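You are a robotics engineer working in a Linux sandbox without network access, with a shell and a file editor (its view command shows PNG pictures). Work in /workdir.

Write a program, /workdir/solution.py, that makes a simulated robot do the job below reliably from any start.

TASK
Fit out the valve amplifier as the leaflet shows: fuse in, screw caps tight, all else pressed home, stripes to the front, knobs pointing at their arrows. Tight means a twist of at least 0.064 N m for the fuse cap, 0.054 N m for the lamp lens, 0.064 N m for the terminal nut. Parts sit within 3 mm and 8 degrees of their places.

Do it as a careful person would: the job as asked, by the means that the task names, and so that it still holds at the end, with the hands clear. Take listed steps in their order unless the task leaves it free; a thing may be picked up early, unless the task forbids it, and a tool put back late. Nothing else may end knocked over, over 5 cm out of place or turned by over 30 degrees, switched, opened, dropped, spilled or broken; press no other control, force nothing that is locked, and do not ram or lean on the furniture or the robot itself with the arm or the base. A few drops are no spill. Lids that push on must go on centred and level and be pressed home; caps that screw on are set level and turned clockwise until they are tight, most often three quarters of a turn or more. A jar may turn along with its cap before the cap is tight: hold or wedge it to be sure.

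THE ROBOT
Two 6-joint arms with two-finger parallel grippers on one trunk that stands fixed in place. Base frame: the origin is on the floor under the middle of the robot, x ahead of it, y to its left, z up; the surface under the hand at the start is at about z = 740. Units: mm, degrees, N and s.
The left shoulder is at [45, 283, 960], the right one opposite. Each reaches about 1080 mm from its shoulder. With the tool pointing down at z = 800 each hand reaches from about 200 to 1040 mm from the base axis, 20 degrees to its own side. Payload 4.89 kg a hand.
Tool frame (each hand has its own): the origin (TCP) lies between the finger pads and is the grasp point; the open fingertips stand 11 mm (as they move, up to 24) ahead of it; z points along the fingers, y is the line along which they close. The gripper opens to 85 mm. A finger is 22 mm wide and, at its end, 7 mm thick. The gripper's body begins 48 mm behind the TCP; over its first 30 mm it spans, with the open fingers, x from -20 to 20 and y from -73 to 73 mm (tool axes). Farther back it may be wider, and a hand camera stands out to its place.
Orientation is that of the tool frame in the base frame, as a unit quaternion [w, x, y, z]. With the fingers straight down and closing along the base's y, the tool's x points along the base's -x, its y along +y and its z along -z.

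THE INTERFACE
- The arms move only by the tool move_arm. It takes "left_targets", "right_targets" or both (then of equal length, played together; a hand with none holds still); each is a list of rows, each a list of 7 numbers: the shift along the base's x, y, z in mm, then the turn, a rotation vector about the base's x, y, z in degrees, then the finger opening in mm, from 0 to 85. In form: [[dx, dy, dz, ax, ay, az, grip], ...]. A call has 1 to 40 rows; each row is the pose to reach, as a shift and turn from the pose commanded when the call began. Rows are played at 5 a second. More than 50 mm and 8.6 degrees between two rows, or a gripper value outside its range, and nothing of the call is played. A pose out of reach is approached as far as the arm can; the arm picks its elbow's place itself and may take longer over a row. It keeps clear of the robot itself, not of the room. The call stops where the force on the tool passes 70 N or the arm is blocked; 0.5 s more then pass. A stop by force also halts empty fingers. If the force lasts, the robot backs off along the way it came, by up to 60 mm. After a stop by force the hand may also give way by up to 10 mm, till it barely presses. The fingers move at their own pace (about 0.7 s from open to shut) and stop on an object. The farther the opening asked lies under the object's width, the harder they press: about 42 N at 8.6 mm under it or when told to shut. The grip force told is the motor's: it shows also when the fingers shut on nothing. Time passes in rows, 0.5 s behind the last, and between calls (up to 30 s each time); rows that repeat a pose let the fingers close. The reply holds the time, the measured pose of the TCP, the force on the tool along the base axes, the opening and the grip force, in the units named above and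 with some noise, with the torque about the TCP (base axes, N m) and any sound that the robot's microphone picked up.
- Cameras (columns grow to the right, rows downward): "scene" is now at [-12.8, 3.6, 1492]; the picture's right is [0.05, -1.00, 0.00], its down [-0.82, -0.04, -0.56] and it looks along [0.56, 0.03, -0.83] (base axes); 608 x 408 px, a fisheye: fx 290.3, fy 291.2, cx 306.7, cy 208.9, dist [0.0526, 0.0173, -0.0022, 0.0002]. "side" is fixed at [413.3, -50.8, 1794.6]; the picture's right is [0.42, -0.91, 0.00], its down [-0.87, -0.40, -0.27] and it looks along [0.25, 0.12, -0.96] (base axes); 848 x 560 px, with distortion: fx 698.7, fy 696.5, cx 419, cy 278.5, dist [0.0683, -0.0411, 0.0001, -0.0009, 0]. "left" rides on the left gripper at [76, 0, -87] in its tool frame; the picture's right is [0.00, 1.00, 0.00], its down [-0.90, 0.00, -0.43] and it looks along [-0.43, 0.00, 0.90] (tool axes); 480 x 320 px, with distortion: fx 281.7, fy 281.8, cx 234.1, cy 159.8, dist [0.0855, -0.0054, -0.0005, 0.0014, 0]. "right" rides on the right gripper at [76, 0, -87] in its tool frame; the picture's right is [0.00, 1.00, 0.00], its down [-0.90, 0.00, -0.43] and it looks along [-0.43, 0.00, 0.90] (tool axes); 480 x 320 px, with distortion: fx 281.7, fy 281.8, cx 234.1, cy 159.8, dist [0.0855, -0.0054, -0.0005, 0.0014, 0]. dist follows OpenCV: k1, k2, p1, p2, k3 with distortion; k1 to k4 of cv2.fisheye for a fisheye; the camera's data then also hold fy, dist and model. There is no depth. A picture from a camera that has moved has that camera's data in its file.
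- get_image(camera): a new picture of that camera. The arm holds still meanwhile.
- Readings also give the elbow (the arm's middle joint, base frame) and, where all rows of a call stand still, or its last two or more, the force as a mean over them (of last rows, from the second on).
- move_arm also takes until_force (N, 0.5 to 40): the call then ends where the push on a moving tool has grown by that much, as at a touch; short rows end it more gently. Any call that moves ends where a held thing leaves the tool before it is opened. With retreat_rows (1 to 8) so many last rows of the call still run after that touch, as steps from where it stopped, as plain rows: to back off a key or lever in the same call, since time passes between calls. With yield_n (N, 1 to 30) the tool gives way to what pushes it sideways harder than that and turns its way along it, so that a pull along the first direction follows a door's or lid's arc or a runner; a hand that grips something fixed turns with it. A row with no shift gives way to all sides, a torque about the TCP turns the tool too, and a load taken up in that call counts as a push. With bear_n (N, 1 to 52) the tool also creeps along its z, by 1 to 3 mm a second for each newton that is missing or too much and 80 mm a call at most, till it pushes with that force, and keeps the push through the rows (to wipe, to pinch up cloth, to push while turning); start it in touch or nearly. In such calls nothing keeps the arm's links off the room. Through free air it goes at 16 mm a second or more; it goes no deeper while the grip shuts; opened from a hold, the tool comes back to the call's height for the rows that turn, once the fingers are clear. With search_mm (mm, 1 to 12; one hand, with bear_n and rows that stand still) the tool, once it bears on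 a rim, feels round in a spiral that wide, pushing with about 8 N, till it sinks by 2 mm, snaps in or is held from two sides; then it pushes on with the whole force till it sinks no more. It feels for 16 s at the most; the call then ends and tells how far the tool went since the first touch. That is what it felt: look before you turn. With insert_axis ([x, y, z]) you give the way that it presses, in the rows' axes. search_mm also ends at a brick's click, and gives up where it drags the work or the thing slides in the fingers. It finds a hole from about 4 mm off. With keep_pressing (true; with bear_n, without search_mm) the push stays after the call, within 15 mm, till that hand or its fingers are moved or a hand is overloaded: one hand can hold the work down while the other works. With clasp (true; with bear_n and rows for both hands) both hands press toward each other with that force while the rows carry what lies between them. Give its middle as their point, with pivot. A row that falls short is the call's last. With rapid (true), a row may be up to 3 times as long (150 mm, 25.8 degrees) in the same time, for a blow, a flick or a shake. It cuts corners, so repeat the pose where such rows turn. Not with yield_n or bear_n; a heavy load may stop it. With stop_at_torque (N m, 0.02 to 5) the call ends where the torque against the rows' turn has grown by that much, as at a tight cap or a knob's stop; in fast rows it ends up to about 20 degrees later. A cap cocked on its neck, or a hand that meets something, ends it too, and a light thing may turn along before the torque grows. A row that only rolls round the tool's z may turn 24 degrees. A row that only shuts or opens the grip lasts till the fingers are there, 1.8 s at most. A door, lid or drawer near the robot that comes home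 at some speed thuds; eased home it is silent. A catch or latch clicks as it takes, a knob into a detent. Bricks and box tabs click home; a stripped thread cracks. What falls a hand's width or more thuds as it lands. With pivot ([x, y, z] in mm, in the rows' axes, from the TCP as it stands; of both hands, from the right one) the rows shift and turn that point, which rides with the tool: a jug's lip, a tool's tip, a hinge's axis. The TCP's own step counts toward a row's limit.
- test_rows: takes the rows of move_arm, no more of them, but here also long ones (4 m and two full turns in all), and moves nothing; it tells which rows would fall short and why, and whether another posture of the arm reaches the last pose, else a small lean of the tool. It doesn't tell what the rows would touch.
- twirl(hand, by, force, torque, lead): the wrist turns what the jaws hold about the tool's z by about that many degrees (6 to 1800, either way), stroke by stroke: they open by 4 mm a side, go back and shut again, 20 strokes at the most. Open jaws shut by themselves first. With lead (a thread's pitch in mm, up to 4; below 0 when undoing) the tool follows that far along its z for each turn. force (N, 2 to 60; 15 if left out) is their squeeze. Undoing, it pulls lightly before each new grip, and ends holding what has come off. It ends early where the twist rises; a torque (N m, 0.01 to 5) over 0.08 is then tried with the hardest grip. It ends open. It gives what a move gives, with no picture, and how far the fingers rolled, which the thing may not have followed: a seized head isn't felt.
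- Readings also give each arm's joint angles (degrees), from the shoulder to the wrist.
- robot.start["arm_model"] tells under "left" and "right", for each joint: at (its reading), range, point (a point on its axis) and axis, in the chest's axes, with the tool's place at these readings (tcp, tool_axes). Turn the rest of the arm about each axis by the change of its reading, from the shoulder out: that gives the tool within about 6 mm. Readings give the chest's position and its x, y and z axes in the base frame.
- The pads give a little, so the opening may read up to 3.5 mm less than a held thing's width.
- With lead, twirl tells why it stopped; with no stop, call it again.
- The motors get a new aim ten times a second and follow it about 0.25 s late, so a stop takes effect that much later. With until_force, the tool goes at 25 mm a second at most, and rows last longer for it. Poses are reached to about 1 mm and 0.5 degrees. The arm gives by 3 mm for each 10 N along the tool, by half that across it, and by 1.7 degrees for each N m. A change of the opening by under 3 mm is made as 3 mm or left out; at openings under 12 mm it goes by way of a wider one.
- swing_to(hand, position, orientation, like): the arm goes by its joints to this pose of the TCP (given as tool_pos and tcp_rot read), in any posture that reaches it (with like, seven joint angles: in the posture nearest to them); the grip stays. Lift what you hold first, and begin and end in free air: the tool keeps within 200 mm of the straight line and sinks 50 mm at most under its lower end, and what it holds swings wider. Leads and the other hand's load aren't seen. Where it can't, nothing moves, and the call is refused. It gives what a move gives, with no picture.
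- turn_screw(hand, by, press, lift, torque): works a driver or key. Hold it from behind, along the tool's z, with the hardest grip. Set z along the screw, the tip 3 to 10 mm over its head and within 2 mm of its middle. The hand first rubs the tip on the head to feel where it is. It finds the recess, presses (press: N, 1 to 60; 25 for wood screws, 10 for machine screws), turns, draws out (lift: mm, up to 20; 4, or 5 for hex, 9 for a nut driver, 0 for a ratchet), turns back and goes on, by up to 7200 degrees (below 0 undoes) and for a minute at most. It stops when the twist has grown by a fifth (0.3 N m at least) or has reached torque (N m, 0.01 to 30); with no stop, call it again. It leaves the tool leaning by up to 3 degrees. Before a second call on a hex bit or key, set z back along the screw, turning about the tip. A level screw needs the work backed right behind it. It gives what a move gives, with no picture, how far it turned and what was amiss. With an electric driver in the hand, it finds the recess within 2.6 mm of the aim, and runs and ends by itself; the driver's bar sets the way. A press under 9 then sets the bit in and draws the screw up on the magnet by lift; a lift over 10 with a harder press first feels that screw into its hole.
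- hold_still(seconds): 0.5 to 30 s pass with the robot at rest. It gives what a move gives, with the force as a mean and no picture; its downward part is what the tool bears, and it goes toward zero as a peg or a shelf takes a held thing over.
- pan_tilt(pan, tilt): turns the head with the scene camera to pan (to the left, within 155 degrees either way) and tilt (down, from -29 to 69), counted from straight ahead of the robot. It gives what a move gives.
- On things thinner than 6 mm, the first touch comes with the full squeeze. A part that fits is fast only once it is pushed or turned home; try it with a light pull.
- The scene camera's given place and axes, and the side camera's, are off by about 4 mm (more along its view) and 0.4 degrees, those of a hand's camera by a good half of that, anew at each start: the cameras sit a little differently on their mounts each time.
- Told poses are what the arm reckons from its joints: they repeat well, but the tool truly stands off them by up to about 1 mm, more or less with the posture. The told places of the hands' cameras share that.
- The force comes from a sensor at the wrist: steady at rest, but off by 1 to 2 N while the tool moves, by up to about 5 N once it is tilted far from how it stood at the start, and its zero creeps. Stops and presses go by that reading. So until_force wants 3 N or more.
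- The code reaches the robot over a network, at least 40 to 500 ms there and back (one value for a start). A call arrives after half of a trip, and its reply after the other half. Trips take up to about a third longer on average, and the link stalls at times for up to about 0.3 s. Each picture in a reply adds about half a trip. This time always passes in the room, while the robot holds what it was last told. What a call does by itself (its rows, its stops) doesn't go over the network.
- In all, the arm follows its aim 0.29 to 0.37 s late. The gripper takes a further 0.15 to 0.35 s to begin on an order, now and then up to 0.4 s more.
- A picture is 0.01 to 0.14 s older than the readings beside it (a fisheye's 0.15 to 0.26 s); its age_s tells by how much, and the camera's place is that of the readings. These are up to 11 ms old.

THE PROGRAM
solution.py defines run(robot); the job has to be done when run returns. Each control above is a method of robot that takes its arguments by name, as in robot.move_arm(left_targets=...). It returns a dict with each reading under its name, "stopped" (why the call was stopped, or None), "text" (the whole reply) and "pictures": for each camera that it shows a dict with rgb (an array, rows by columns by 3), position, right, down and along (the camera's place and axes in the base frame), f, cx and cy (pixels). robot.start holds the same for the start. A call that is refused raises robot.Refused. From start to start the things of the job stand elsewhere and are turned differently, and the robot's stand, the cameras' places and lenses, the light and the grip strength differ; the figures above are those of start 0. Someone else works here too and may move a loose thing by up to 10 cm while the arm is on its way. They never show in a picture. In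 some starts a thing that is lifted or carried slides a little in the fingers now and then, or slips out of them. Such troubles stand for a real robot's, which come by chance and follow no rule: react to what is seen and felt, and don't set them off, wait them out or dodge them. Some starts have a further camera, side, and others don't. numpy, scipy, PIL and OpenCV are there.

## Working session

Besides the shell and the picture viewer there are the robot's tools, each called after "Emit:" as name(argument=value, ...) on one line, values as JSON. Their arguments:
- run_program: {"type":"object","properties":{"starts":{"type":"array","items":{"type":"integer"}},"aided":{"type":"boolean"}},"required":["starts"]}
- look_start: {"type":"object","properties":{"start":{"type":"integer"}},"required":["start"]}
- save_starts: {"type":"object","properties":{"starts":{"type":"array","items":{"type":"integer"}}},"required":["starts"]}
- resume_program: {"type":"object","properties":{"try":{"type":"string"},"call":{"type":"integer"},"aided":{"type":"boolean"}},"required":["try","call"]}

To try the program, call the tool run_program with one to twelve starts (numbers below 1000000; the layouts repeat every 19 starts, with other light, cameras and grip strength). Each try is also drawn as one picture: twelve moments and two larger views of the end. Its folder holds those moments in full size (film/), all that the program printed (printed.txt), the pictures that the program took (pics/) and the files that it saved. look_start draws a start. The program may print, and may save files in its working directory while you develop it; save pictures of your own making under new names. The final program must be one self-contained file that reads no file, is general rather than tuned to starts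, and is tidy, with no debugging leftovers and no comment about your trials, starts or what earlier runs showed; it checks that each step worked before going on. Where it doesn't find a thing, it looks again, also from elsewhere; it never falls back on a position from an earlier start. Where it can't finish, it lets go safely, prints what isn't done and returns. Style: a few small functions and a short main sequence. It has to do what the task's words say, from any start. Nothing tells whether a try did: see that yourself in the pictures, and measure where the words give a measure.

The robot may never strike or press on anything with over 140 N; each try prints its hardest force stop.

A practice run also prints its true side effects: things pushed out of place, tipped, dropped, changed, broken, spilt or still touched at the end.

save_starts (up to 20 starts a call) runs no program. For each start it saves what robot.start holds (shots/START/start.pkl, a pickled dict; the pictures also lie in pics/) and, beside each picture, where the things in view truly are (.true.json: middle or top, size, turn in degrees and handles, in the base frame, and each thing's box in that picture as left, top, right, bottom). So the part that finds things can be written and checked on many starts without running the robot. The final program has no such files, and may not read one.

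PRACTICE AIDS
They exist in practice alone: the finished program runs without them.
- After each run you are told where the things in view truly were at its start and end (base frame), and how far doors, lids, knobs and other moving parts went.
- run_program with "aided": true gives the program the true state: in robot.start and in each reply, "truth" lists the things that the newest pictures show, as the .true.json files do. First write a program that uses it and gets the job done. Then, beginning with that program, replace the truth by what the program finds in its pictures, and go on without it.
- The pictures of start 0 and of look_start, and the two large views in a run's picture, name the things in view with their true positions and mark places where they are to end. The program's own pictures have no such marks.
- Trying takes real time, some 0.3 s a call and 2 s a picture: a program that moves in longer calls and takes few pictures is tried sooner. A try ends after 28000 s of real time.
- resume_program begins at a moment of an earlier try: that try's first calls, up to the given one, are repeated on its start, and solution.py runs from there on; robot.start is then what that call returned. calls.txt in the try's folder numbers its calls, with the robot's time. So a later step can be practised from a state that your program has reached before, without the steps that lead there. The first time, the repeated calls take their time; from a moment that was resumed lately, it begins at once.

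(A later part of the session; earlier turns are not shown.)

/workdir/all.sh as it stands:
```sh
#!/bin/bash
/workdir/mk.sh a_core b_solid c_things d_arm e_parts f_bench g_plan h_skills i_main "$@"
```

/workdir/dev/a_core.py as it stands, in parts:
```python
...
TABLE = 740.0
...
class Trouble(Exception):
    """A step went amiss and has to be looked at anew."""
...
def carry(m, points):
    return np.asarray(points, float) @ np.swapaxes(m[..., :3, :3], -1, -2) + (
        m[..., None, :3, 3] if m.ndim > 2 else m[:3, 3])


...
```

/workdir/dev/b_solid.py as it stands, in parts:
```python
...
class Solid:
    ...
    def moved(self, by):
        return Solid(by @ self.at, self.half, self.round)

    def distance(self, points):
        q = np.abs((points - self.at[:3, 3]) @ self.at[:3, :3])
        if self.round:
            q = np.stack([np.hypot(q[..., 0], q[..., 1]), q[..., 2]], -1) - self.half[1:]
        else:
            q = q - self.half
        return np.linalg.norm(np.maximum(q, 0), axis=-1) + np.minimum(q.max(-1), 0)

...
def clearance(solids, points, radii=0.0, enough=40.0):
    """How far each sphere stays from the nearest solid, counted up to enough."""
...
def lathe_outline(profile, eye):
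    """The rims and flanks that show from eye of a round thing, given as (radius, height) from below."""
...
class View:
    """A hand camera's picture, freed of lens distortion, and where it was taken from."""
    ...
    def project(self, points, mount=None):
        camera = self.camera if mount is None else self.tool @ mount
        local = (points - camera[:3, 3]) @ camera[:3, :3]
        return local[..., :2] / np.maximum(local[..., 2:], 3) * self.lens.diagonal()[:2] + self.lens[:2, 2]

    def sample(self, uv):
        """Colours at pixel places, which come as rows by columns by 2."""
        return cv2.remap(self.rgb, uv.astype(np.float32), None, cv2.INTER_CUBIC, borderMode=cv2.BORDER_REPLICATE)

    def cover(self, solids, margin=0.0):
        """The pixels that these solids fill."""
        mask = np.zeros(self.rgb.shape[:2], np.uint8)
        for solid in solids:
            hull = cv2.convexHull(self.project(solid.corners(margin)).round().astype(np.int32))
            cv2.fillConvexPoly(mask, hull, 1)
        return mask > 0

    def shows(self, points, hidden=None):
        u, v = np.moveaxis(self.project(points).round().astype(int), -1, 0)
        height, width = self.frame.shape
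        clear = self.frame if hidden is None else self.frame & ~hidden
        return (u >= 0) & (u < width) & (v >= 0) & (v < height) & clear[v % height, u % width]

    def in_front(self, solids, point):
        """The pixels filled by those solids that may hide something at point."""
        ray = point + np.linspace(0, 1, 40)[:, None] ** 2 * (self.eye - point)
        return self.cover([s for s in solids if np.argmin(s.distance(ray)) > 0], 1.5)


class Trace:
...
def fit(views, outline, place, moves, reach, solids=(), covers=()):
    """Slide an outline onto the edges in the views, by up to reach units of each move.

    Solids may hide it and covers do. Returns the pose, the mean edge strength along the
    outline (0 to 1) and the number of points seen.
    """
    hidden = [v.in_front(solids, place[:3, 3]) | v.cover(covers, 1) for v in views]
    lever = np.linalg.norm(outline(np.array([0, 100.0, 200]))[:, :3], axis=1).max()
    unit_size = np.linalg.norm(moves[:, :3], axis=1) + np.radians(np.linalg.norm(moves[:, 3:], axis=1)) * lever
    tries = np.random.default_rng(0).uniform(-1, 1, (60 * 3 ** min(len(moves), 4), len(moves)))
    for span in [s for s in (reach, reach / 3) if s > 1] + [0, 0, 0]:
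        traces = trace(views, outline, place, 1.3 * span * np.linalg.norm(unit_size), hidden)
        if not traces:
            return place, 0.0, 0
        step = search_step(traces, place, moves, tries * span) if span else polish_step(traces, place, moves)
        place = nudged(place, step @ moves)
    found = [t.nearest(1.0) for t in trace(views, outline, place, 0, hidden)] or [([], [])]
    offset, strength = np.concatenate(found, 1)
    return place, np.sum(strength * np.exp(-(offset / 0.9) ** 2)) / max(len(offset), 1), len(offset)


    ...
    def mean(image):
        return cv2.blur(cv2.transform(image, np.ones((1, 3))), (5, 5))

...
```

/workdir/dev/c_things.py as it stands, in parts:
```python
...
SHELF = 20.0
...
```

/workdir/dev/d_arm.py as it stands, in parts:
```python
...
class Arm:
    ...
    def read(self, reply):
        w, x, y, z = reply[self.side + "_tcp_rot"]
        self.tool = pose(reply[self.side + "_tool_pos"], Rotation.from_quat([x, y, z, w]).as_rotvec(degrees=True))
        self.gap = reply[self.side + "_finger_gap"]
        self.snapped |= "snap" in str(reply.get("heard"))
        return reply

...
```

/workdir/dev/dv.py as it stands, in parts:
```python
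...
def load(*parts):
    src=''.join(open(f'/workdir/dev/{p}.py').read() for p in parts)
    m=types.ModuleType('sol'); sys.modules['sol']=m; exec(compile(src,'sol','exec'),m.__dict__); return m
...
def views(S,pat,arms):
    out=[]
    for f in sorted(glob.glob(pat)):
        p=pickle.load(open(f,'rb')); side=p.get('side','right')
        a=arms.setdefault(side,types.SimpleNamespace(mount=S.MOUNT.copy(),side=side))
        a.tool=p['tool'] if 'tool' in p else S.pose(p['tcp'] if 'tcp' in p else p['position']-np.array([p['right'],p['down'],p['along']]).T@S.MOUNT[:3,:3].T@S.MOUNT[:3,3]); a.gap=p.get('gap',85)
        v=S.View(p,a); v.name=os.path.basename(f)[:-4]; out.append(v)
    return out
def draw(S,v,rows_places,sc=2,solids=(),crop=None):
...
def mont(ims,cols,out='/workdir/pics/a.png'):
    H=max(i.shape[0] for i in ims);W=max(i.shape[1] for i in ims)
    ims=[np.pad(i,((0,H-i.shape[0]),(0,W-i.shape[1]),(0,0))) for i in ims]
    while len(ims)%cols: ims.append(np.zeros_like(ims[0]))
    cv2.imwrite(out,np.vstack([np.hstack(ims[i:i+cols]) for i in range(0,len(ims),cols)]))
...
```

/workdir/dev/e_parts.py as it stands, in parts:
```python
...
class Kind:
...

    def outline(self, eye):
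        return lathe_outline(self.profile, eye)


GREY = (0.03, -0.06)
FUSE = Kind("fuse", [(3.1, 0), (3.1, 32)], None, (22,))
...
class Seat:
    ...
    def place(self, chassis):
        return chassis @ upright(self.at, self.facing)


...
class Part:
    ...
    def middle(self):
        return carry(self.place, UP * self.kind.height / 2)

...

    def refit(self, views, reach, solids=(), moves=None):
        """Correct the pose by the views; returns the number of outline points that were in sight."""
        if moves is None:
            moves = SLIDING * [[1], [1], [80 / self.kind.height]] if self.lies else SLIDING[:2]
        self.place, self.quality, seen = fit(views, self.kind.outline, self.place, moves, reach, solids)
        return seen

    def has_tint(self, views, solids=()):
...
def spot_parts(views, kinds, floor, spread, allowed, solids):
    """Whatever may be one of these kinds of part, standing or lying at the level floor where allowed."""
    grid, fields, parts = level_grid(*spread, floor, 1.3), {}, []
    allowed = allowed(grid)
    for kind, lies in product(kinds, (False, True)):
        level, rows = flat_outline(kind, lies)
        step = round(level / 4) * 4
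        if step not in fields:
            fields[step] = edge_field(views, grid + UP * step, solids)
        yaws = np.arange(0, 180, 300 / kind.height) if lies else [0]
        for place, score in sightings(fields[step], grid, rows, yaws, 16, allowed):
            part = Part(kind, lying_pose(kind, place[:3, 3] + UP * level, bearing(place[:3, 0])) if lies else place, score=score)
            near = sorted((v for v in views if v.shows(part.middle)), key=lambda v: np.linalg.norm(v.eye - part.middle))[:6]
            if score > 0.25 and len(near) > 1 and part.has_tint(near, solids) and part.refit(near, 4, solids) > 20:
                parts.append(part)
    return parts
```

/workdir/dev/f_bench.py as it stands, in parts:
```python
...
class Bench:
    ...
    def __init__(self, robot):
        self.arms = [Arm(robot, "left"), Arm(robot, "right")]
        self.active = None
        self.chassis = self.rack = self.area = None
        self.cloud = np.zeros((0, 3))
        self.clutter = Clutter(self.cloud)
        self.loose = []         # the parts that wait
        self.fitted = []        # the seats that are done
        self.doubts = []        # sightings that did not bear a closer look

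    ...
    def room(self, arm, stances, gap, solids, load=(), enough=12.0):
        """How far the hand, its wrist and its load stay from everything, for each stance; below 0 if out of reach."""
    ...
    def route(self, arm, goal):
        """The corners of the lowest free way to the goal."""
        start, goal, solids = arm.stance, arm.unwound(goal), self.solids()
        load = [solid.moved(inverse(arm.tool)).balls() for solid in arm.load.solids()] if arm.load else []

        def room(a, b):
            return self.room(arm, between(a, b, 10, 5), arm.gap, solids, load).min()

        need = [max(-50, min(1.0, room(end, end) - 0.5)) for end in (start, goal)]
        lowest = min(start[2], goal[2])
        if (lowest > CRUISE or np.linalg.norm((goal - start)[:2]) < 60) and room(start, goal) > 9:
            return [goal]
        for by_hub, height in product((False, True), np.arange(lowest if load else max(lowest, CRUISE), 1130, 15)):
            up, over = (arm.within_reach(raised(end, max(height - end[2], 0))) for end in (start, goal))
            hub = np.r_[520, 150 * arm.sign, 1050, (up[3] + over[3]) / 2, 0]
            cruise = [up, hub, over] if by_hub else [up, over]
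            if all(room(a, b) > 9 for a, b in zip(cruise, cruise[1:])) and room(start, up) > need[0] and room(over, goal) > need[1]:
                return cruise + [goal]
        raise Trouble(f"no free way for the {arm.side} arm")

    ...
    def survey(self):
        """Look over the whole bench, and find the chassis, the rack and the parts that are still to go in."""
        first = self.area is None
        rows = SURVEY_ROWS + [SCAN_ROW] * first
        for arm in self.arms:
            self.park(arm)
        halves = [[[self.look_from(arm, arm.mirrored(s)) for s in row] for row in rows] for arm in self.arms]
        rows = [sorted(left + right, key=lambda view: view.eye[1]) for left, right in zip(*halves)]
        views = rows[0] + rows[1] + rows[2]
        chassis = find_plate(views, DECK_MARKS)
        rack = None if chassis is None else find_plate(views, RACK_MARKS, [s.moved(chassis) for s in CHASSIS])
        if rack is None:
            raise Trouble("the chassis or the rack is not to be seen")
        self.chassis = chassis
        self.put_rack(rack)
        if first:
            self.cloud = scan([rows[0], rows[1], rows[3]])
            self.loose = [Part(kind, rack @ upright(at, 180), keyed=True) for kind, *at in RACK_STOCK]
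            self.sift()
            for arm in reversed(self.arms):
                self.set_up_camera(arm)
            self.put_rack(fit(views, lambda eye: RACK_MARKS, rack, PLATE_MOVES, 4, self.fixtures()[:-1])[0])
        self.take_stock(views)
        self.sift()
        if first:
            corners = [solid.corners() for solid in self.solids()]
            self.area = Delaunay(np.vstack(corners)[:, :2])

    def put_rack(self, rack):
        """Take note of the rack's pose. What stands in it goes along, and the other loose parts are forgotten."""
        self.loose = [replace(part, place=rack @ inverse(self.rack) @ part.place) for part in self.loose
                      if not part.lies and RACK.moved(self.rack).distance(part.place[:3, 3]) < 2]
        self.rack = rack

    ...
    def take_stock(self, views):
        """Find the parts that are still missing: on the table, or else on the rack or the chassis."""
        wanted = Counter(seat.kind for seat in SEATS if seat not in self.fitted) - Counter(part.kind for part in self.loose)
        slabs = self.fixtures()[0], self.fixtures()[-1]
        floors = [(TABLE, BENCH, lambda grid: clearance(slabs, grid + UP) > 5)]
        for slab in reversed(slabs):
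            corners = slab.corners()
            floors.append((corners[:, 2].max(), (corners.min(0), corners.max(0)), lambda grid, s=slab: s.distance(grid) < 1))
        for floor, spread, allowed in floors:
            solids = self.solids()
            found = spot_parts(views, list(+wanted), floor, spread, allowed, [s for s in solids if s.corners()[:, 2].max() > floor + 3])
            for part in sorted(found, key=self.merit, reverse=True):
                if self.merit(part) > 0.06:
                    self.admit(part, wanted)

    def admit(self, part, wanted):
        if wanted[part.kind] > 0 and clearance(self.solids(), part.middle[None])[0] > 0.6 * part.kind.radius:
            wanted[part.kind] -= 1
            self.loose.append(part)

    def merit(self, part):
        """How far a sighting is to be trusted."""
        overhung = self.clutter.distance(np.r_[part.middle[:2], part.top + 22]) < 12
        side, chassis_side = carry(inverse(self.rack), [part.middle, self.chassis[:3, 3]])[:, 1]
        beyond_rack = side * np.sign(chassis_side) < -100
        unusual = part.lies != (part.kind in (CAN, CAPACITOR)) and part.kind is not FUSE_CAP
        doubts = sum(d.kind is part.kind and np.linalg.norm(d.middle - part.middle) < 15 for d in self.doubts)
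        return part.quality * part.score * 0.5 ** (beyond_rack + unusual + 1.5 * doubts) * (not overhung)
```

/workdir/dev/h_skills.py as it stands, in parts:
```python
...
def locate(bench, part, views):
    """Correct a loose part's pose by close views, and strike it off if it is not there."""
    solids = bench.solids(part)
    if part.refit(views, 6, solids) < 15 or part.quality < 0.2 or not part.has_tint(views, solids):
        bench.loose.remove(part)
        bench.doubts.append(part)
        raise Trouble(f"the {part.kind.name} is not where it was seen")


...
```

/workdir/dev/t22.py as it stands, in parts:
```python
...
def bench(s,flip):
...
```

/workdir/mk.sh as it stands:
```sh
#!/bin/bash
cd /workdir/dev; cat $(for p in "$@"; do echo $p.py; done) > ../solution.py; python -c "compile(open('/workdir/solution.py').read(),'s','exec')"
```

View /workdir/runs/019_start23/film.png

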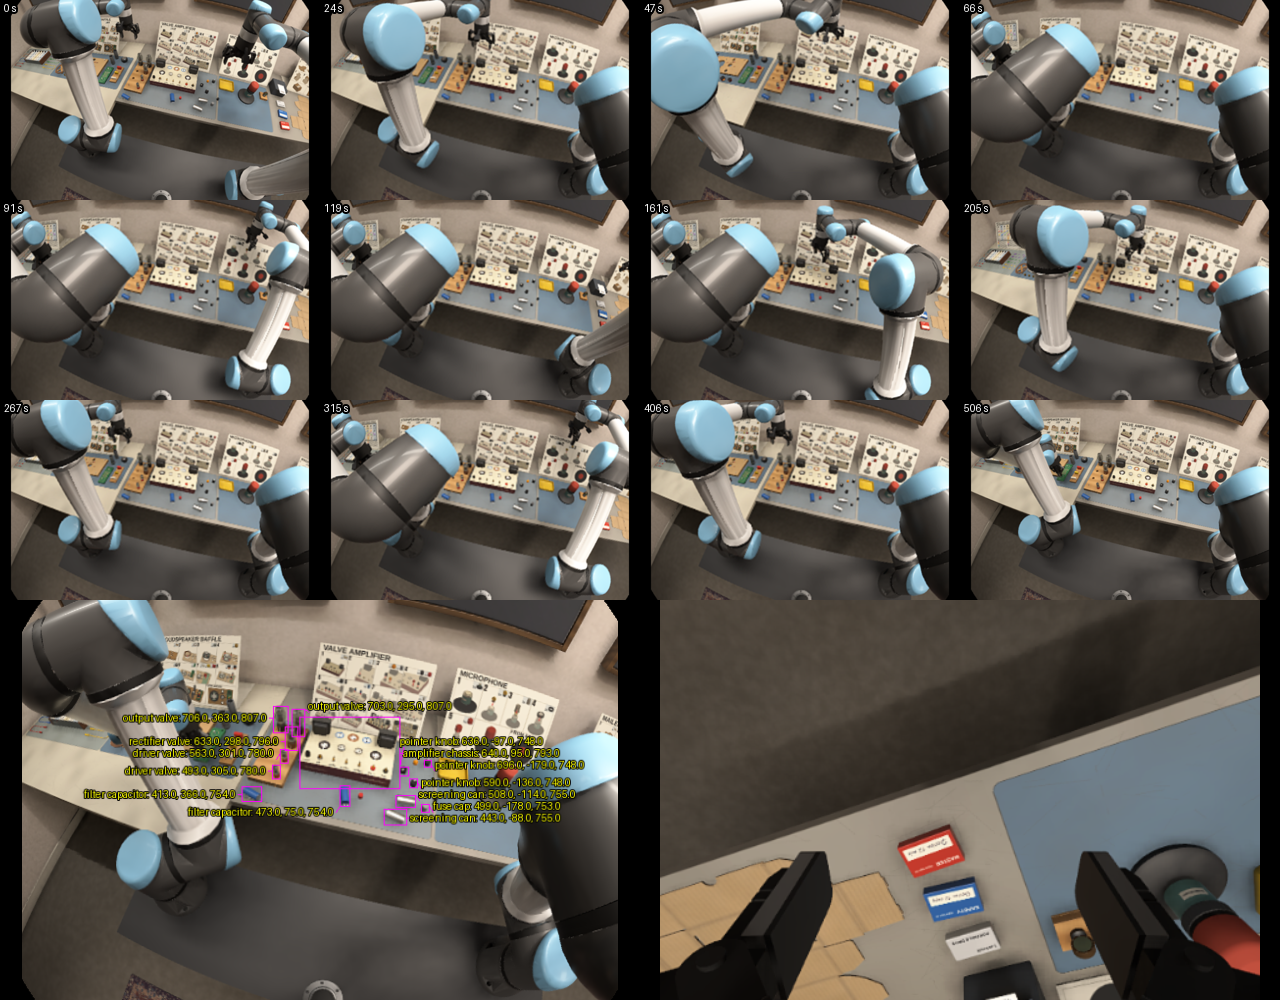

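```bash
cd /workdir/dev; cat > sub.py <<'E'
def sub(f,a,b,n=1):
    f='/workdir/dev/'+f; s=open(f).read(); assert s.count(a)>=1,(f,a); open(f,'w').write(s.replace(a,b) if n==0 else s.replace(a,b,n))
E
python - <<'E'
from sub import sub
sub('b_solid.py','''    hidden = [v.in_front(solids, place[:3, 3]) | v.cover(covers, 1) for v in views]
    lever = np.linalg.norm(outline(np.array([0, 100.0, 200]))[:, :3], axis=1).max()
''','''    sample = outline(np.array([0, 100.0, 200]))[:, :3]
    hidden = [v.in_front(solids, carry(place, sample.mean(0))) | v.cover(covers, 1) for v in views]
    lever = np.linalg.norm(sample, axis=1).max()
''')
sub('e_parts.py','''        if moves is None:
''','''        def outline(eye):
            rows = lathe_outline(self.kind.profile, eye)
            return rows[carry(self.place, rows[:, :3])[:, 2] > floor]

        floor = TABLE + SHELF if self.kind is FUSE and abs(self.middle[2] - TABLE - SHELF) < 2 else 0
        if moves is None:
''')
sub('e_parts.py','fit(views, self.kind.outline, self.place','fit(views, outline, self.place')
sub('e_parts.py','''
    def outline(self, eye):
        return lathe_outline(self.profile, eye)
''','')
sub('e_parts.py','''            near = sorted((v for v in views if v.shows(part.middle)), key=lambda v: np.linalg.norm(v.eye - part.middle))[:6]
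''','''            near = part.best_of(views)
''')
sub('e_parts.py','''    def refit(self''','''    def best_of(self, views):
        return sorted((v for v in views if v.shows(self.middle)), key=lambda v: np.linalg.norm(v.eye - self.middle))[:6]

    def matches(self, other):
        return self.kind is other.kind and np.linalg.norm(self.middle - other.middle) < 15

    def refit(self''')
sub('f_bench.py','''        doubts = sum(d.kind is part.kind and np.linalg.norm(d.middle - part.middle) < 15 for d in self.doubts)
        return part.quality * part.score * 0.5 ** (beyond_rack + unusual + 1.5 * doubts) * (not overhung)
''','''        doubts = sum(map(part.matches, self.doubts))
        return part.quality * part.score * 0.5 ** (beyond_rack + unusual + 1.5 * doubts) * (not overhung)

    def is_stranger(self, part):
        """Whether the sighting is of something that was there from the first, and was not one of the parts."""
        if not self.first_views or any(map(part.matches, self.first_parts)):
            return False
        then = replace(part)
        then.refit(part.best_of(self.first_views), 2)
        return then.quality > 0.7 * part.quality
''')
sub('f_bench.py','''                if self.merit(part) > 0.06:
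                    self.admit(part, wanted)

    def admit(self, part, wanted):
        if wanted[part.kind] > 0 and clearance(self.solids(), part.middle[None])[0] > 0.6 * part.kind.radius:
            wanted[part.kind] -= 1
            self.loose.append(part)
''','''                free = clearance(self.solids(), part.middle[None])[0] > 0.6 * part.kind.radius
                if wanted[part.kind] > 0 and free and self.merit(part) > 0.06 and not self.is_stranger(part):
                    wanted[part.kind] -= 1
                    self.loose.append(part)
''')
sub('f_bench.py','''            self.area = Delaunay(np.vstack(corners)[:, :2])
''','''            self.area = Delaunay(np.vstack(corners)[:, :2])
            self.first_views, self.first_parts = views, [replace(part) for part in self.loose]
''')
sub('f_bench.py','''        self.doubts = []  ''','''        self.first_views, self.first_parts = [], []
        self.doubts = []  ''')
sub('f_bench.py','''RACK.moved(self.rack).distance(part.place[:3, 3]) < 2]''','''RACK.moved(self.rack).distance(part.place[:3, 3]) < 2
                      and sum(map(part.matches, self.doubts)) < 2]''')
sub('f_bench.py','max(-50, min(1.0, room(end, end) - 0.5))','np.clip(room(end, end) - 3, -50, 1)')
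sub('h_skills.py','''    """Correct a loose part's pose by close views, and strike it off if it is not there."""
    solids = bench.solids(part)
    if part.refit(views, 6, solids) < 15 or part.quality < 0.2 or not part.has_tint(views, solids):
        bench.loose.remove(part)
        bench.doubts.append(part)
        raise Trouble(f"the {part.kind.name} is not where it was seen")
''','''    """Correct a loose part's pose by close views."""
    solids, seen = bench.solids(part), replace(part)
    if seen.refit(views, 6, solids) < 15 or seen.quality < 0.2 or not seen.has_tint(views, solids):
        bench.doubts.append(replace(part))
        raise Trouble(f"the {part.kind.name} is not where it was seen")
    part.place = seen.place
''')
sub('h_skills.py','''        bench.doubts.append(part)
''','''        bench.doubts.append(replace(part))
''')
E
echo '{"troubles":0}' > cfg.json; ../all.sh z_dev
```

```text
(no output)
```

Emit:
run_program(starts=[23,32,24], aided=true)

```text
start 23: the program ran to its end; ended at 719 s after 235 calls; force stops 0; side effects: none; picture: runs/020_start23/film.png
truly, at the start (base frame, mm): amplifier chassis middle [640.0, 95.0, 793.0], turned -90.0 degrees; cartridge fuse middle [496.0, 373.0, 760.0], turned 87.0 degrees; output valve middle [703.0, 295.0, 807.0], turned 87.0 degrees; output valve middle [706.0, 363.0, 807.0], turned 87.0 degrees; rectifier valve middle [633.0, 298.0, 796.0], turned 87.0 degrees; driver valve middle [493.0, 305.0, 780.0], turned 87.0 degrees; driver valve middle [563.0, 301.0, 780.0], turned 87.0 degrees; filter capacitor middle [413.0, 366.0, 754.0], turned 163.0 degrees; filter capacitor middle [473.0, 75.0, 754.0], turned -73.0 degrees; screening can middle [508.0, -114.0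, 755.0], turned -87.0 degrees; screening can middle [443.0, -88.0, 755.0], turned -104.0 degrees; pointer knob middle [636.0, -97.0, 748.0], turned 56.0 degrees; pointer knob middle [696.0, -179.0, 748.0], turned -102.0 degrees; pointer knob middle [590.0, -136.0, 748.0], turned -106.0 degrees; fuse cap middle [499.0, -178.0, 753.0], turned -104.0 degrees; lamp lens middle [687.0, -137.0, 749.0], turned -94.0 degrees
truly, at the end (base frame, mm): amplifier chassis middle [640.0, 95.0, 793.0], turned -90.0 degrees; cartridge fuse middle [578.0, 223.0, 808.0], turned 90.0 degrees; output valve middle [703.0, 295.0, 807.0], turned 87.0 degrees; output valve middle [706.0, 363.0, 807.0], turned 87.0 degrees; rectifier valve middle [633.0, 298.0, 796.0], turned 87.0 degrees; driver valve middle [493.0, 305.0, 780.0], turned 87.0 degrees; driver valve middle [563.0, 301.0, 780.0], turned 87.0 degrees; filter capacitor middle [413.0, 366.0, 754.0], turned 163.0 degrees; filter capacitor middle [473.0, 75.0, 754.0], turned -73.0 degrees; screening can middle [508.0, -114.0, 755.0], turned -87.0 degrees; screening can middle [443.0, -88.0, 755.0], turned -104.0 degrees; pointer knob middle [636.0, -97.0, 748.0], turned 56.0 degrees; pointer knob middle [696.0, -179.0, 748.0], turned -102.0 degrees; pointer knob middle [590.0, -136.0, 748.0], turned -106.0 degrees; fuse cap middle [578.0, 223.0, 815.0], turned 80.0 degrees; lamp lens middle [578.0, 182.0, 803.0], turned 91.0 degrees
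Looking again: the red nut is not where it was seen.
dev stop

start 32: the program ran to its end; ended at 391 s after 188 calls; force stops 0; side effects: va lens is still touched; picture: runs/020_start32/film.png
truly, at the start (base frame, mm): amplifier chassis middle [740.0, 45.0, 793.0], turned -90.0 degrees; cartridge fuse middle [629.0, 325.0, 760.0], turned 91.0 degrees; output valve middle [839.0, 259.0, 807.0], turned 91.0 degrees; output valve middle [839.0, 327.0, 807.0], turned 91.0 degrees; rectifier valve middle [769.0, 258.0, 796.0], turned 91.0 degrees; driver valve middle [630.0, 257.0, 780.0], turned 91.0 degrees; driver valve middle [699.0, 258.0, 780.0], turned 91.0 degrees; filter capacitor middle [557.0, 135.0, 754.0], turned -102.0 degrees; filter capacitor middle [542.0, 311.0, 754.0], turned 122.0 degrees; screening can middle [624.0, -171.0, 755.0], turned -98.0 degrees; screening can middle [570.0, 43.0, 755.0], turned 143.0 degrees; pointer knob middle [743.0, -184.0, 748.0], turned -159.0 degrees; pointer knob middle [747.0, -231.0, 748.0], turned -83.0 degrees; pointer knob middle [578.0, -111.0, 748.0], turned -93.0 degrees; fuse cap middle [757.0, -141.0, 753.0], turned -121.0 degrees; lamp lens middle [802.0, -165.0, 749.0], turned -85.0 degrees
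truly, at the end (base frame, mm): amplifier chassis middle [740.0, 45.0, 793.0], turned -90.0 degrees; cartridge fuse middle [678.0, 173.0, 808.0], turned 90.0 degrees; output valve middle [839.0, 259.0, 807.0], turned 91.0 degrees; output valve middle [839.0, 327.0, 807.0], turned 91.0 degrees; rectifier valve middle [769.0, 258.0, 796.0], turned 91.0 degrees; driver valve middle [630.0, 257.0, 780.0], turned 91.0 degrees; driver valve middle [699.0, 258.0, 780.0], turned 91.0 degrees; filter capacitor middle [557.0, 135.0, 754.0], turned -102.0 degrees; filter capacitor middle [542.0, 311.0, 754.0], turned 122.0 degrees; screening can middle [624.0, -171.0, 755.0], turned -98.0 degrees; screening can middle [570.0, 43.0, 755.0], turned 143.0 degrees; pointer knob middle [743.0, -184.0, 748.0], turned -159.0 degrees; pointer knob middle [747.0, -231.0, 748.0], turned -83.0 degrees; pointer knob middle [578.0, -111.0, 748.0], turned -93.0 degrees; fuse cap middle [678.0, 173.0, 815.0], turned 64.0 degrees; lamp lens middle [802.0, -166.0, 763.0], turned -85.0 degrees
Looking again: no free way for the right arm.
dev stop

start 24: the program ran to its end; ended at 415 s after 183 calls; force stops 0; side effects: va lens is still touched; picture: runs/020_start24/film.png
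truly, at the start (base frame, mm): amplifier chassis middle [690.0, 95.0, 793.0], turned -90.0 degrees; cartridge fuse middle [584.0, 384.0, 760.0], turned 90.0 degrees; output valve middle [794.0, 316.0, 807.0], turned 90.0 degrees; output valve middle [794.0, 384.0, 807.0], turned 90.0 degrees; rectifier valve middle [724.0, 316.0, 796.0], turned 90.0 degrees; driver valve middle [584.0, 316.0, 780.0], turned 90.0 degrees; driver valve middle [654.0, 316.0, 780.0], turned 90.0 degrees; filter capacitor middle [478.0, 327.0, 754.0], turned 27.0 degrees; filter capacitor middle [479.0, 191.0, 754.0], turned 43.0 degrees; screening can middle [629.0, -265.0, 755.0], turned 71.0 degrees; screening can middle [761.0, -130.0, 755.0], turned 87.0 degrees; pointer knob middle [699.0, -85.0, 748.0], turned -92.0 degrees; pointer knob middle [706.0, -152.0, 748.0], turned -92.0 degrees; pointer knob middle [664.0, -156.0, 748.0], turned -91.0 degrees; fuse cap middle [557.0, -191.0, 753.0], turned -99.0 degrees; lamp lens middle [616.0, -124.0, 749.0], turned -53.0 degrees
truly, at the end (base frame, mm): amplifier chassis middle [690.0, 95.0, 793.0], turned -90.0 degrees; cartridge fuse middle [628.0, 223.0, 808.0], turned 91.0 degrees; output valve middle [794.0, 316.0, 807.0], turned 90.0 degrees; output valve middle [794.0, 384.0, 807.0], turned 90.0 degrees; rectifier valve middle [724.0, 316.0, 796.0], turned 90.0 degrees; driver valve middle [584.0, 316.0, 780.0], turned 90.0 degrees; driver valve middle [654.0, 316.0, 780.0], turned 90.0 degrees; filter capacitor middle [478.0, 327.0, 754.0], turned 27.0 degrees; filter capacitor middle [479.0, 191.0, 754.0], turned 43.0 degrees; screening can middle [629.0, -265.0, 755.0], turned 71.0 degrees; screening can middle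 [761.0, -130.0, 755.0], turned 87.0 degrees; pointer knob middle [699.0, -85.0, 748.0], turned -92.0 degrees; pointer knob middle [706.0, -152.0, 748.0], turned -92.0 degrees; pointer knob middle [664.0, -156.0, 748.0], turned -91.0 degrees; fuse cap middle [628.0, 223.0, 815.0], turned 86.0 degrees; lamp lens middle [617.0, -125.0, 763.0], turned -53.0 degrees
Looking again: no free way for the left arm.
dev stop
```

```bash
cd /workdir; cut -c1-200 runs/020_start23/log.txt; tail -n 9 runs/020_start32/log.txt | cut -c1-200;  tail -n 9 runs/020_start24/log.txt | cut -c1-200
```

```text
   0      0  survey 
 129    210  survey -> chassis [640.   94.9] -90.3 rack [600.  333.9] -2.6 cloud 49778 red nut 494,28 0.45; knob 637,-97 0.39; black nut 551,-215 0.35; lamp lens 687,-137 0.34; knob 590,-135 0.33; kno
 129    210  fill =========== 0 fuse real 125 cpu 21
 129    210   pick_up left [496.7 372.7 790.1 447.4   0. ] w6 o20 c16.9 to [578.6 223.1 792. ]
 135    234    refit -> fuse [496.2 372.4 760. ] S177 q0.75 | err [ 0.2 -0.6  0. ] dyaw 0 tilt 0 n44
 139    241    refit -> fuse [496.2 372.3 760. ] S177 q0.82 | err [ 0.2 -0.7  0. ] dyaw 0 tilt 0 n9
 139    241    refit_load -> fuse [496.2 372.4 760. ] S177 q0.00 | err [ 0.2 -0.6  0. ] dyaw 0 tilt 0 gap 6.3
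 140    244   install 
 142    246    refit -> fuse [577.8 224.2 839.5] S180 q0.64 | err [-0.2  0.2 -0.5] dyaw -0 tilt 0 n21
 142    246    refit_load -> fuse [577.8 224.2 839.7] S180 q0.00 | err [-0.2  0.2 -0.3] dyaw -0 tilt 0 gap 6.3
 142    246    refit_chassis -> [-0.8 -0.2 -0.3] 0.0 q0.86 n72 err [-0.8 -0.3]
 144    251    sink -> 16.6 F5 [578.2 222.8 853.8  89.8  -0.1] [-0.5, 0.7, 0.1]
 147    257    sink -> 0.3 F5 [578.1 223.3 837.5  89.8  -0.2] [-0.6, 0.2, 1.3]
 149    260    press 
 152    267     sink -> -0.1 F4 [578.6 222.6 847.5  89.7   0.1] [0.3, 1.5, 1.6]
 153    268  fill =========== 1 fuse cap real 153 cpu 23
 153    268   pick_up left [ 499.1 -177.7  774.1   60.     0. ] w18 o32 c8.3 to [578.6 223.1 802. ]
 158    278    refit -> fuse cap [ 498.8 -178.1  752.8] S0 q0.42 | err [-0.2 -0.1 -0.2] dyaw 14 tilt 0 n67
 162    284    refit -> fuse cap [ 498.6 -178.3  752.8] S0 q0.45 | err [-0.4 -0.3 -0.2] dyaw 14 tilt 0 n31
 162    284    refit_load -> fuse cap [ 498.8 -178.1  752.8] S0 q0.54 | err [-0.2 -0.1 -0.2] dyaw 14 tilt 0 gap 18.5
 163    287   install 
 167    295    refit -> fuse cap [579.2 222.5 847.9] S180 q0.50 | err [ 0.2 -0.5 -0.1] dyaw 14 tilt 0 n31
 167    295    refit_load -> fuse cap [579.2 222.5 848.1] S180 q0.54 | err [ 0.2 -0.5  0.1] dyaw 14 tilt 0 gap 18.5
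 167    295    refit_chassis -> [-0.7  0.3  1. ] -0.1 q0.81 n107 err [-0.7  0.1]
 169    301    sink -> 2.2 F5 [ 577.9  222.8  839.2 -120.3    0.1] [0.1, 0.1, 0.8]
 170    361    twirl 701.0 6 the twist at the wrist rose to the torque asked for [577.8, 222.9, 835.7]
 171    374    twirl 0.0 2 the twist at the wrist rose to the torque asked for [577.8, 223.0, 835.7]
 172    375    press 
 175    382     sink -> -0.6 F4 [578.2 222.8 851.7 -59.7  -0.2] [0.5, 0.4, 0.9]
 176    383  fill =========== 2 lamp lens real 217 cpu 24
 176    383   pick_up left [ 687.  -137.5  767.1  285.     0. ] w18 o32 c14.2 to [578.4 182.1 794. ]
 181    392    refit -> lamp lens [ 686.5 -136.   748.8] S0 q0.42 | err [-0.5  1.  -0.2] dyaw 4 tilt 0 n44
 185    398    refit -> lamp lens [ 686.6 -136.2  748.8] S0 q0.35 | err [-0.4  0.8 -0.2] dyaw 3 tilt 0 n23
 185    398    refit_load -> lamp lens [ 686.5 -136.   748.8] S0 q0.47 | err [-0.5  1.  -0.2] dyaw 3 tilt 0 gap 17.5
 186    400   install 
 191    410    refit -> lamp lens [578.3 182.  822.3] S180 q0.33 | err [ 0.3 -1.   0.3] dyaw 3 tilt 0 n23
 191    410    refit_load -> lamp lens [578.3 182.  821.6] S180 q0.47 | err [ 0.3 -1.  -0.4] dyaw 3 tilt 0 gap 17.5
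 191    410    refit_chassis -> [-0.4 -0.1  0.1] 0.0 q0.86 n75 err [-0.4 -0.2]
 193    415    sink -> 6.9 F5 [578.3 181.2 828.9 105.    0.2] [0.0, -0.9, 1.7]
 196    420    sink -> 8.0 F5 [578.2 183.  830.  104.9   0.2] [0.3, 0.6, 1.7]
 199    424    sink -> 3.0 F5 [578.1 180.4 825.  104.9  -0.1] [0.8, 0.4, 0.9]
 200    476    twirl 705.0 6 the twist at the wrist rose to the torque asked for [577.6, 181.9, 822.6]
 201    489    twirl 5.0 2 the twist at the wrist rose to the torque asked for [577.6, 182.0, 822.7]
 202    491    press 
 205    498     sink -> 0.2 F4 [577.5 181.6 835.7 -30.   -0.1] [0.6, 1.0, 0.3]
 206    500  fill =========== 3 black nut real 287 cpu 25
 206    500   pick_up left [ 551.5 -215.1  768.2  285.     0. ] w15 o29 c10.6 to [577.5 -32.9 794. ]
 211    509    refit -> black nut [ 550.7 -214.4  748. ] S0 q0.45 n61
 215    515    refit -> black nut [ 550.7 -214.5  748. ] S0 q0.39 n27
 215    515    refit_load -> black nut [ 550.7 -214.4  748. ] S0 q0.61 gap 15.5
 216    518   install 
 219    524    refit -> black nut [577.7 -33.9 830. ] S180 q0.39 n27
 219    524    refit_load -> black nut [577.7 -33.9 828.7] S180 q0.61 gap 15.5
 219    524    refit_chassis -> [ 0.  -0.9  0.6] 0.1 q0.78 n86 err [ 0.1 -1. ]
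 221    530    sink -> 4.1 F5 [578.  -34.4 826.4 104.7  -0.2] [0.5, 0.6, 1.4]
 222    597    twirl 1190.0 7  [577.3, -32.9, 824.8]
 223    660    twirl 900.0 6  [577.7, -33.1, 824.6]
 224    685    twirl 61.0 3 the twist at the wrist rose to the torque asked for [577.7, -32.9, 824.9]
 225    698    twirl 5.0 2 the twist at the wrist rose to the torque asked for [577.7, -32.8, 825.0]
 226    699    press 
 229    707     sink -> 0.3 F4 [577.9 -33.4 834.7 -90.2   0.3] [0.3, 0.5, 1.7]
 230    708  fill =========== 4 red nut real 417 cpu 26
 230    708   pick_up left [493.8  27.7 768.2  15.    0. ] w15 o29 c10.6 to [577.6   8.1 794. ]
 235    718    refit -> red nut [493.4  27.7 748. ] S0 q0.43 n61
 235    718  TROUBLE the red nut is not where it was seen ['run', 'fill', 'pick_up', 'locate']
 235    718  END real 423 cpu 27
 177    372     sink -> 0.2 F4 [677.9 174.6 852.2 -30.3  -0.1] [-0.8, -0.4, 1.4]
 178    374  fill =========== 2 lamp lens real 220 cpu 25
 178    374   pick_up right [ 802.  -165.4  767.1   45.     0. ] w18 o32 c14.2 to [676.8 131.3 794. ]
 183    382    refit -> lamp lens [ 801.  -166.3  748.8] S0 q0.42 | err [-1.  -1.3 -0.2] dyaw -5 tilt 0 n42
 187    388    refit -> lamp lens [ 801.4 -165.8  748.8] S0 q0.27 | err [-0.6  0.2 -0.2] dyaw -5 tilt 0 n23
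 187    388    refit_load -> lamp lens [ 801.  -166.3  748.8] S0 q0.56 | err [-1.  -0.3 -0.2] dyaw -5 tilt 0 gap 17.9
 188    390   install 
 188    390  TROUBLE no free way for the right arm ['run', 'fill', 'install', 'travel', 'route']
 188    390  END real 230 cpu 25
 172    394     sink -> 0.7 F4 [628.7 222.9 852.7  -0.1  -0.2] [-0.1, 0.2, 0.6]
 173    395  fill =========== 2 lamp lens real 226 cpu 23
 173    395   pick_up left [ 616.4 -124.2  767.1    0.     0. ] w18 o32 c14.2 to [628.2 182.5 795.4]
 178    406    refit -> lamp lens [ 616.3 -124.2  748.8] S0 q0.44 | err [ 0.3 -0.2 -0.2] dyaw -37 tilt 0 n42
 182    412    refit -> lamp lens [ 617.4 -124.2  748.8] S0 q0.28 | err [ 1.4  0.8 -0.2] dyaw -37 tilt 0 n22
 182    412    refit_load -> lamp lens [ 616.3 -124.2  748.8] S0 q0.39 | err [ 0.3  0.8 -0.2] dyaw -37 tilt 0 gap 17.5
 183    415   install 
 183    415  TROUBLE no free way for the left arm ['run', 'fill', 'install', 'travel', 'route']
 183    415  END real 236 cpu 24
```

```bash
cd /workdir/dev; cat > vw.py <<'E'
from dv import *
PARTS=('a_core','b_solid','c_things','d_arm','e_parts','f_bench','g_plan','h_skills','i_main')
S=load(*PARTS); K={s.kind.name:s.kind for s in S.SEATS}
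def rd(r): return r if '/' in r else glob.glob(f'/workdir/runs/{r.split(":")[0].zfill(3)}_start{r.split(":")[1]}')[0]
def metas(r):
    f=open(rd(r)+'/views.pkl','rb'); out={}
    while True:
        try: m=pickle.load(f); m['dir']=rd(r); out[m['n']]=m
        except EOFError: return out
def view(m):
    b=f"{m['dir']}/pics/{m['n']:03d}_{m['side']}"; p=json.load(open(b+'.json')); p['rgb']=cv2.imread(b+'.png')[...,::-1]
    v=S.View(p,types.SimpleNamespace(mount=m['mount'],tool=m['tool'],gap=m['gap'],side=m['side'])); v.name=f"{m['dir'].split('start')[1]}:{m['n']}"; return v
def parts(m): return [S.Part(K[k],p) for k,p in m['loose']+([m['load']] if m['load'] else [])]
def focus(m,v):
    if m['load']: return S.Part(K[m['load'][0]],m['load'][1])
    return min(parts(m),key=lambda p:np.linalg.norm(v.project(p.middle)-(240,140)))
def tile(m,over=True,size=300,sc=3,part=None):
    v=view(m); p=part or focus(m,v)
    return draw(S,v,[(lambda e:S.lathe_outline(p.kind.profile,e),p.place)] if over else [],sc,crop=(p.middle,size) if size else None)
if __name__=='__main__':
    M=metas(sys.argv[1]); o=dict(a.split('=') for a in sys.argv[2:] if '=' in a); ns=[int(a) for a in sys.argv[2:] if '=' not in a]
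    mont([tile(M[min(k for k in M if k>=n)],int(o.get('over',1)),int(o.get('size',300)),float(o.get('sc',3))) for n in ns],int(o.get('cols',4)))
E
python vw.py 20:23 135 139 142 158 162 167 181 185 191 211 219 235 over=0 sc=4
```

```text
Traceback (most recent call last):
  File "/workdir/dev/vw.py", line 22, in <module>
    mont([tile(M[min(k for k in M if k>=n)],int(o.get('over',1)),int(o.get('size',300)),float(o.get('sc',3))) for n in ns],int(o.get('cols',4)))
          ~~~~^^^^^^^^^^^^^^^^^^^^^^^^^^^^^^^^^^^^^^^^^^^^^^^^^^^^^^^^^^^^^^^^^^^^^^^^^^^^^^^^^^^^^^^^^^^^^^^
  File "/workdir/dev/vw.py", line 18, in tile
    v=view(m); p=part or focus(m,v)
  File "/workdir/dev/vw.py", line 11, in view
    b=f"{m['dir']}/pics/{m['n']:03d}_{m['side']}"; p=json.load(open(b+'.json')); p['rgb']=cv2.imread(b+'.png')[...,::-1]
                                                               ~~~~^^^^^^^^^^^
FileNotFoundError: [Errno 2] No such file or directory: '/workdir/runs/020_start23/pics/159_left.json'
```

View /workdir/pics/a.png

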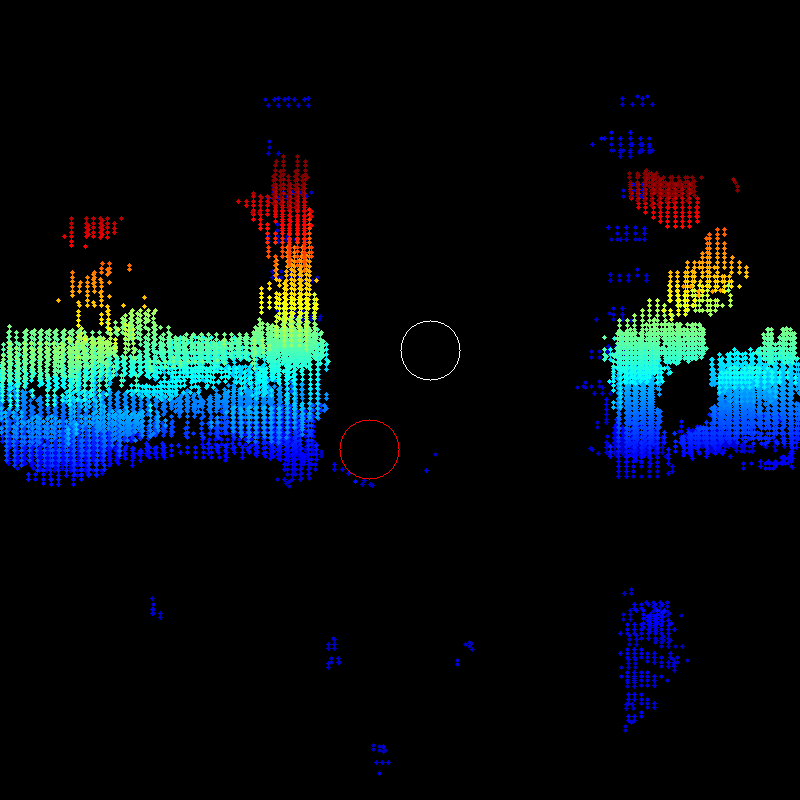

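```bash
cd /workdir; ls runs/020_start23/pics | grep png | tail -20 | tr '\n' ' '; grep get_image runs/020_start23/calls.txt | tail -18 | cut -d' ' -f1 | tr '\n' ' '; grep -c . runs/020_start23/calls.txt
```

```text
128_right.png 136_left.png 140_left.png 143_left.png 147_left.png 152_left.png 156_left.png 163_left.png 168_left.png 171_left.png 190_left.png 194_left.png 200_left.png 216_left.png 220_left.png 227_left.png 250_left.png 254_left.png 258_left.png 278_left.png 115 117 121 125 129 135 139 142 158 162 167 181 185 191 211 215 219 235 235
```

```bash
cd /workdir/dev; cat ../runs/020_start23/pics/147_left.json | cut -c1-600; echo; ls ../runs/020_start23/pics/*.png | wc -l; python - <<'E'
from sub import sub
sub('vw.py',"""        except EOFError: return out
""","""        except EOFError: break
    fs=[(f[:-5],json.load(open(f))) for f in sorted(glob.glob(rd(r)+'/pics/*_[lr]*t.json'),key=lambda f:int(os.path.basename(f).split('_')[0]))]; i=0
    for m in out.values():
        e=(m['tool']@S.MOUNT)[:3,3]; j=i
        while j<len(fs) and np.linalg.norm(e-fs[j][1]['position'])>1.5: j+=1
        if j<len(fs): m['file']=fs[j][0]; i=j+1
    return out
""")
sub('vw.py','''b=f"{m['dir']}/pics/{m['n']:03d}_{m['side']}";''',"b=m['file'];")
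E
python - <<'E'
from vw import *
M=metas('20:23'); print([(n,m.get('file','')[-9:]) for n,m in M.items()][-20:])
E
```

```text
{"position": [482.4, 232.7, 985.5], "right": [0.4826, 0.8759, -0.0001], "down": [0.615, -0.3388, 0.7121], "along": [0.6237, -0.3436, -0.7021], "f": 281.7, "cx": 234.1, "cy": 159.8, "fy": 281.8, "dist": [0.0855, -0.0054, -0.0005, 0.0014, 0], "model": "radial", "age_s": 0.047}

67
[(106, '128_right'), (112, '/136_left'), (116, '/140_left'), (118, '/143_left'), (122, '/147_left'), (126, '/152_left'), (130, '/156_left'), (136, '/163_left'), (140, '/168_left'), (143, '/171_left'), (159, '/190_left'), (163, '/194_left'), (168, '/200_left'), (182, '/216_left'), (186, '/220_left'), (192, '/227_left'), (212, '/250_left'), (216, '/254_left'), (220, '/258_left'), (236, '/278_left')]
```

```bash
cd /workdir/dev; python vw.py 20:23 135 139 142 158 162 167 181 185 191 211 219 235 over=0 sc=4
```

```text
(no output)
```

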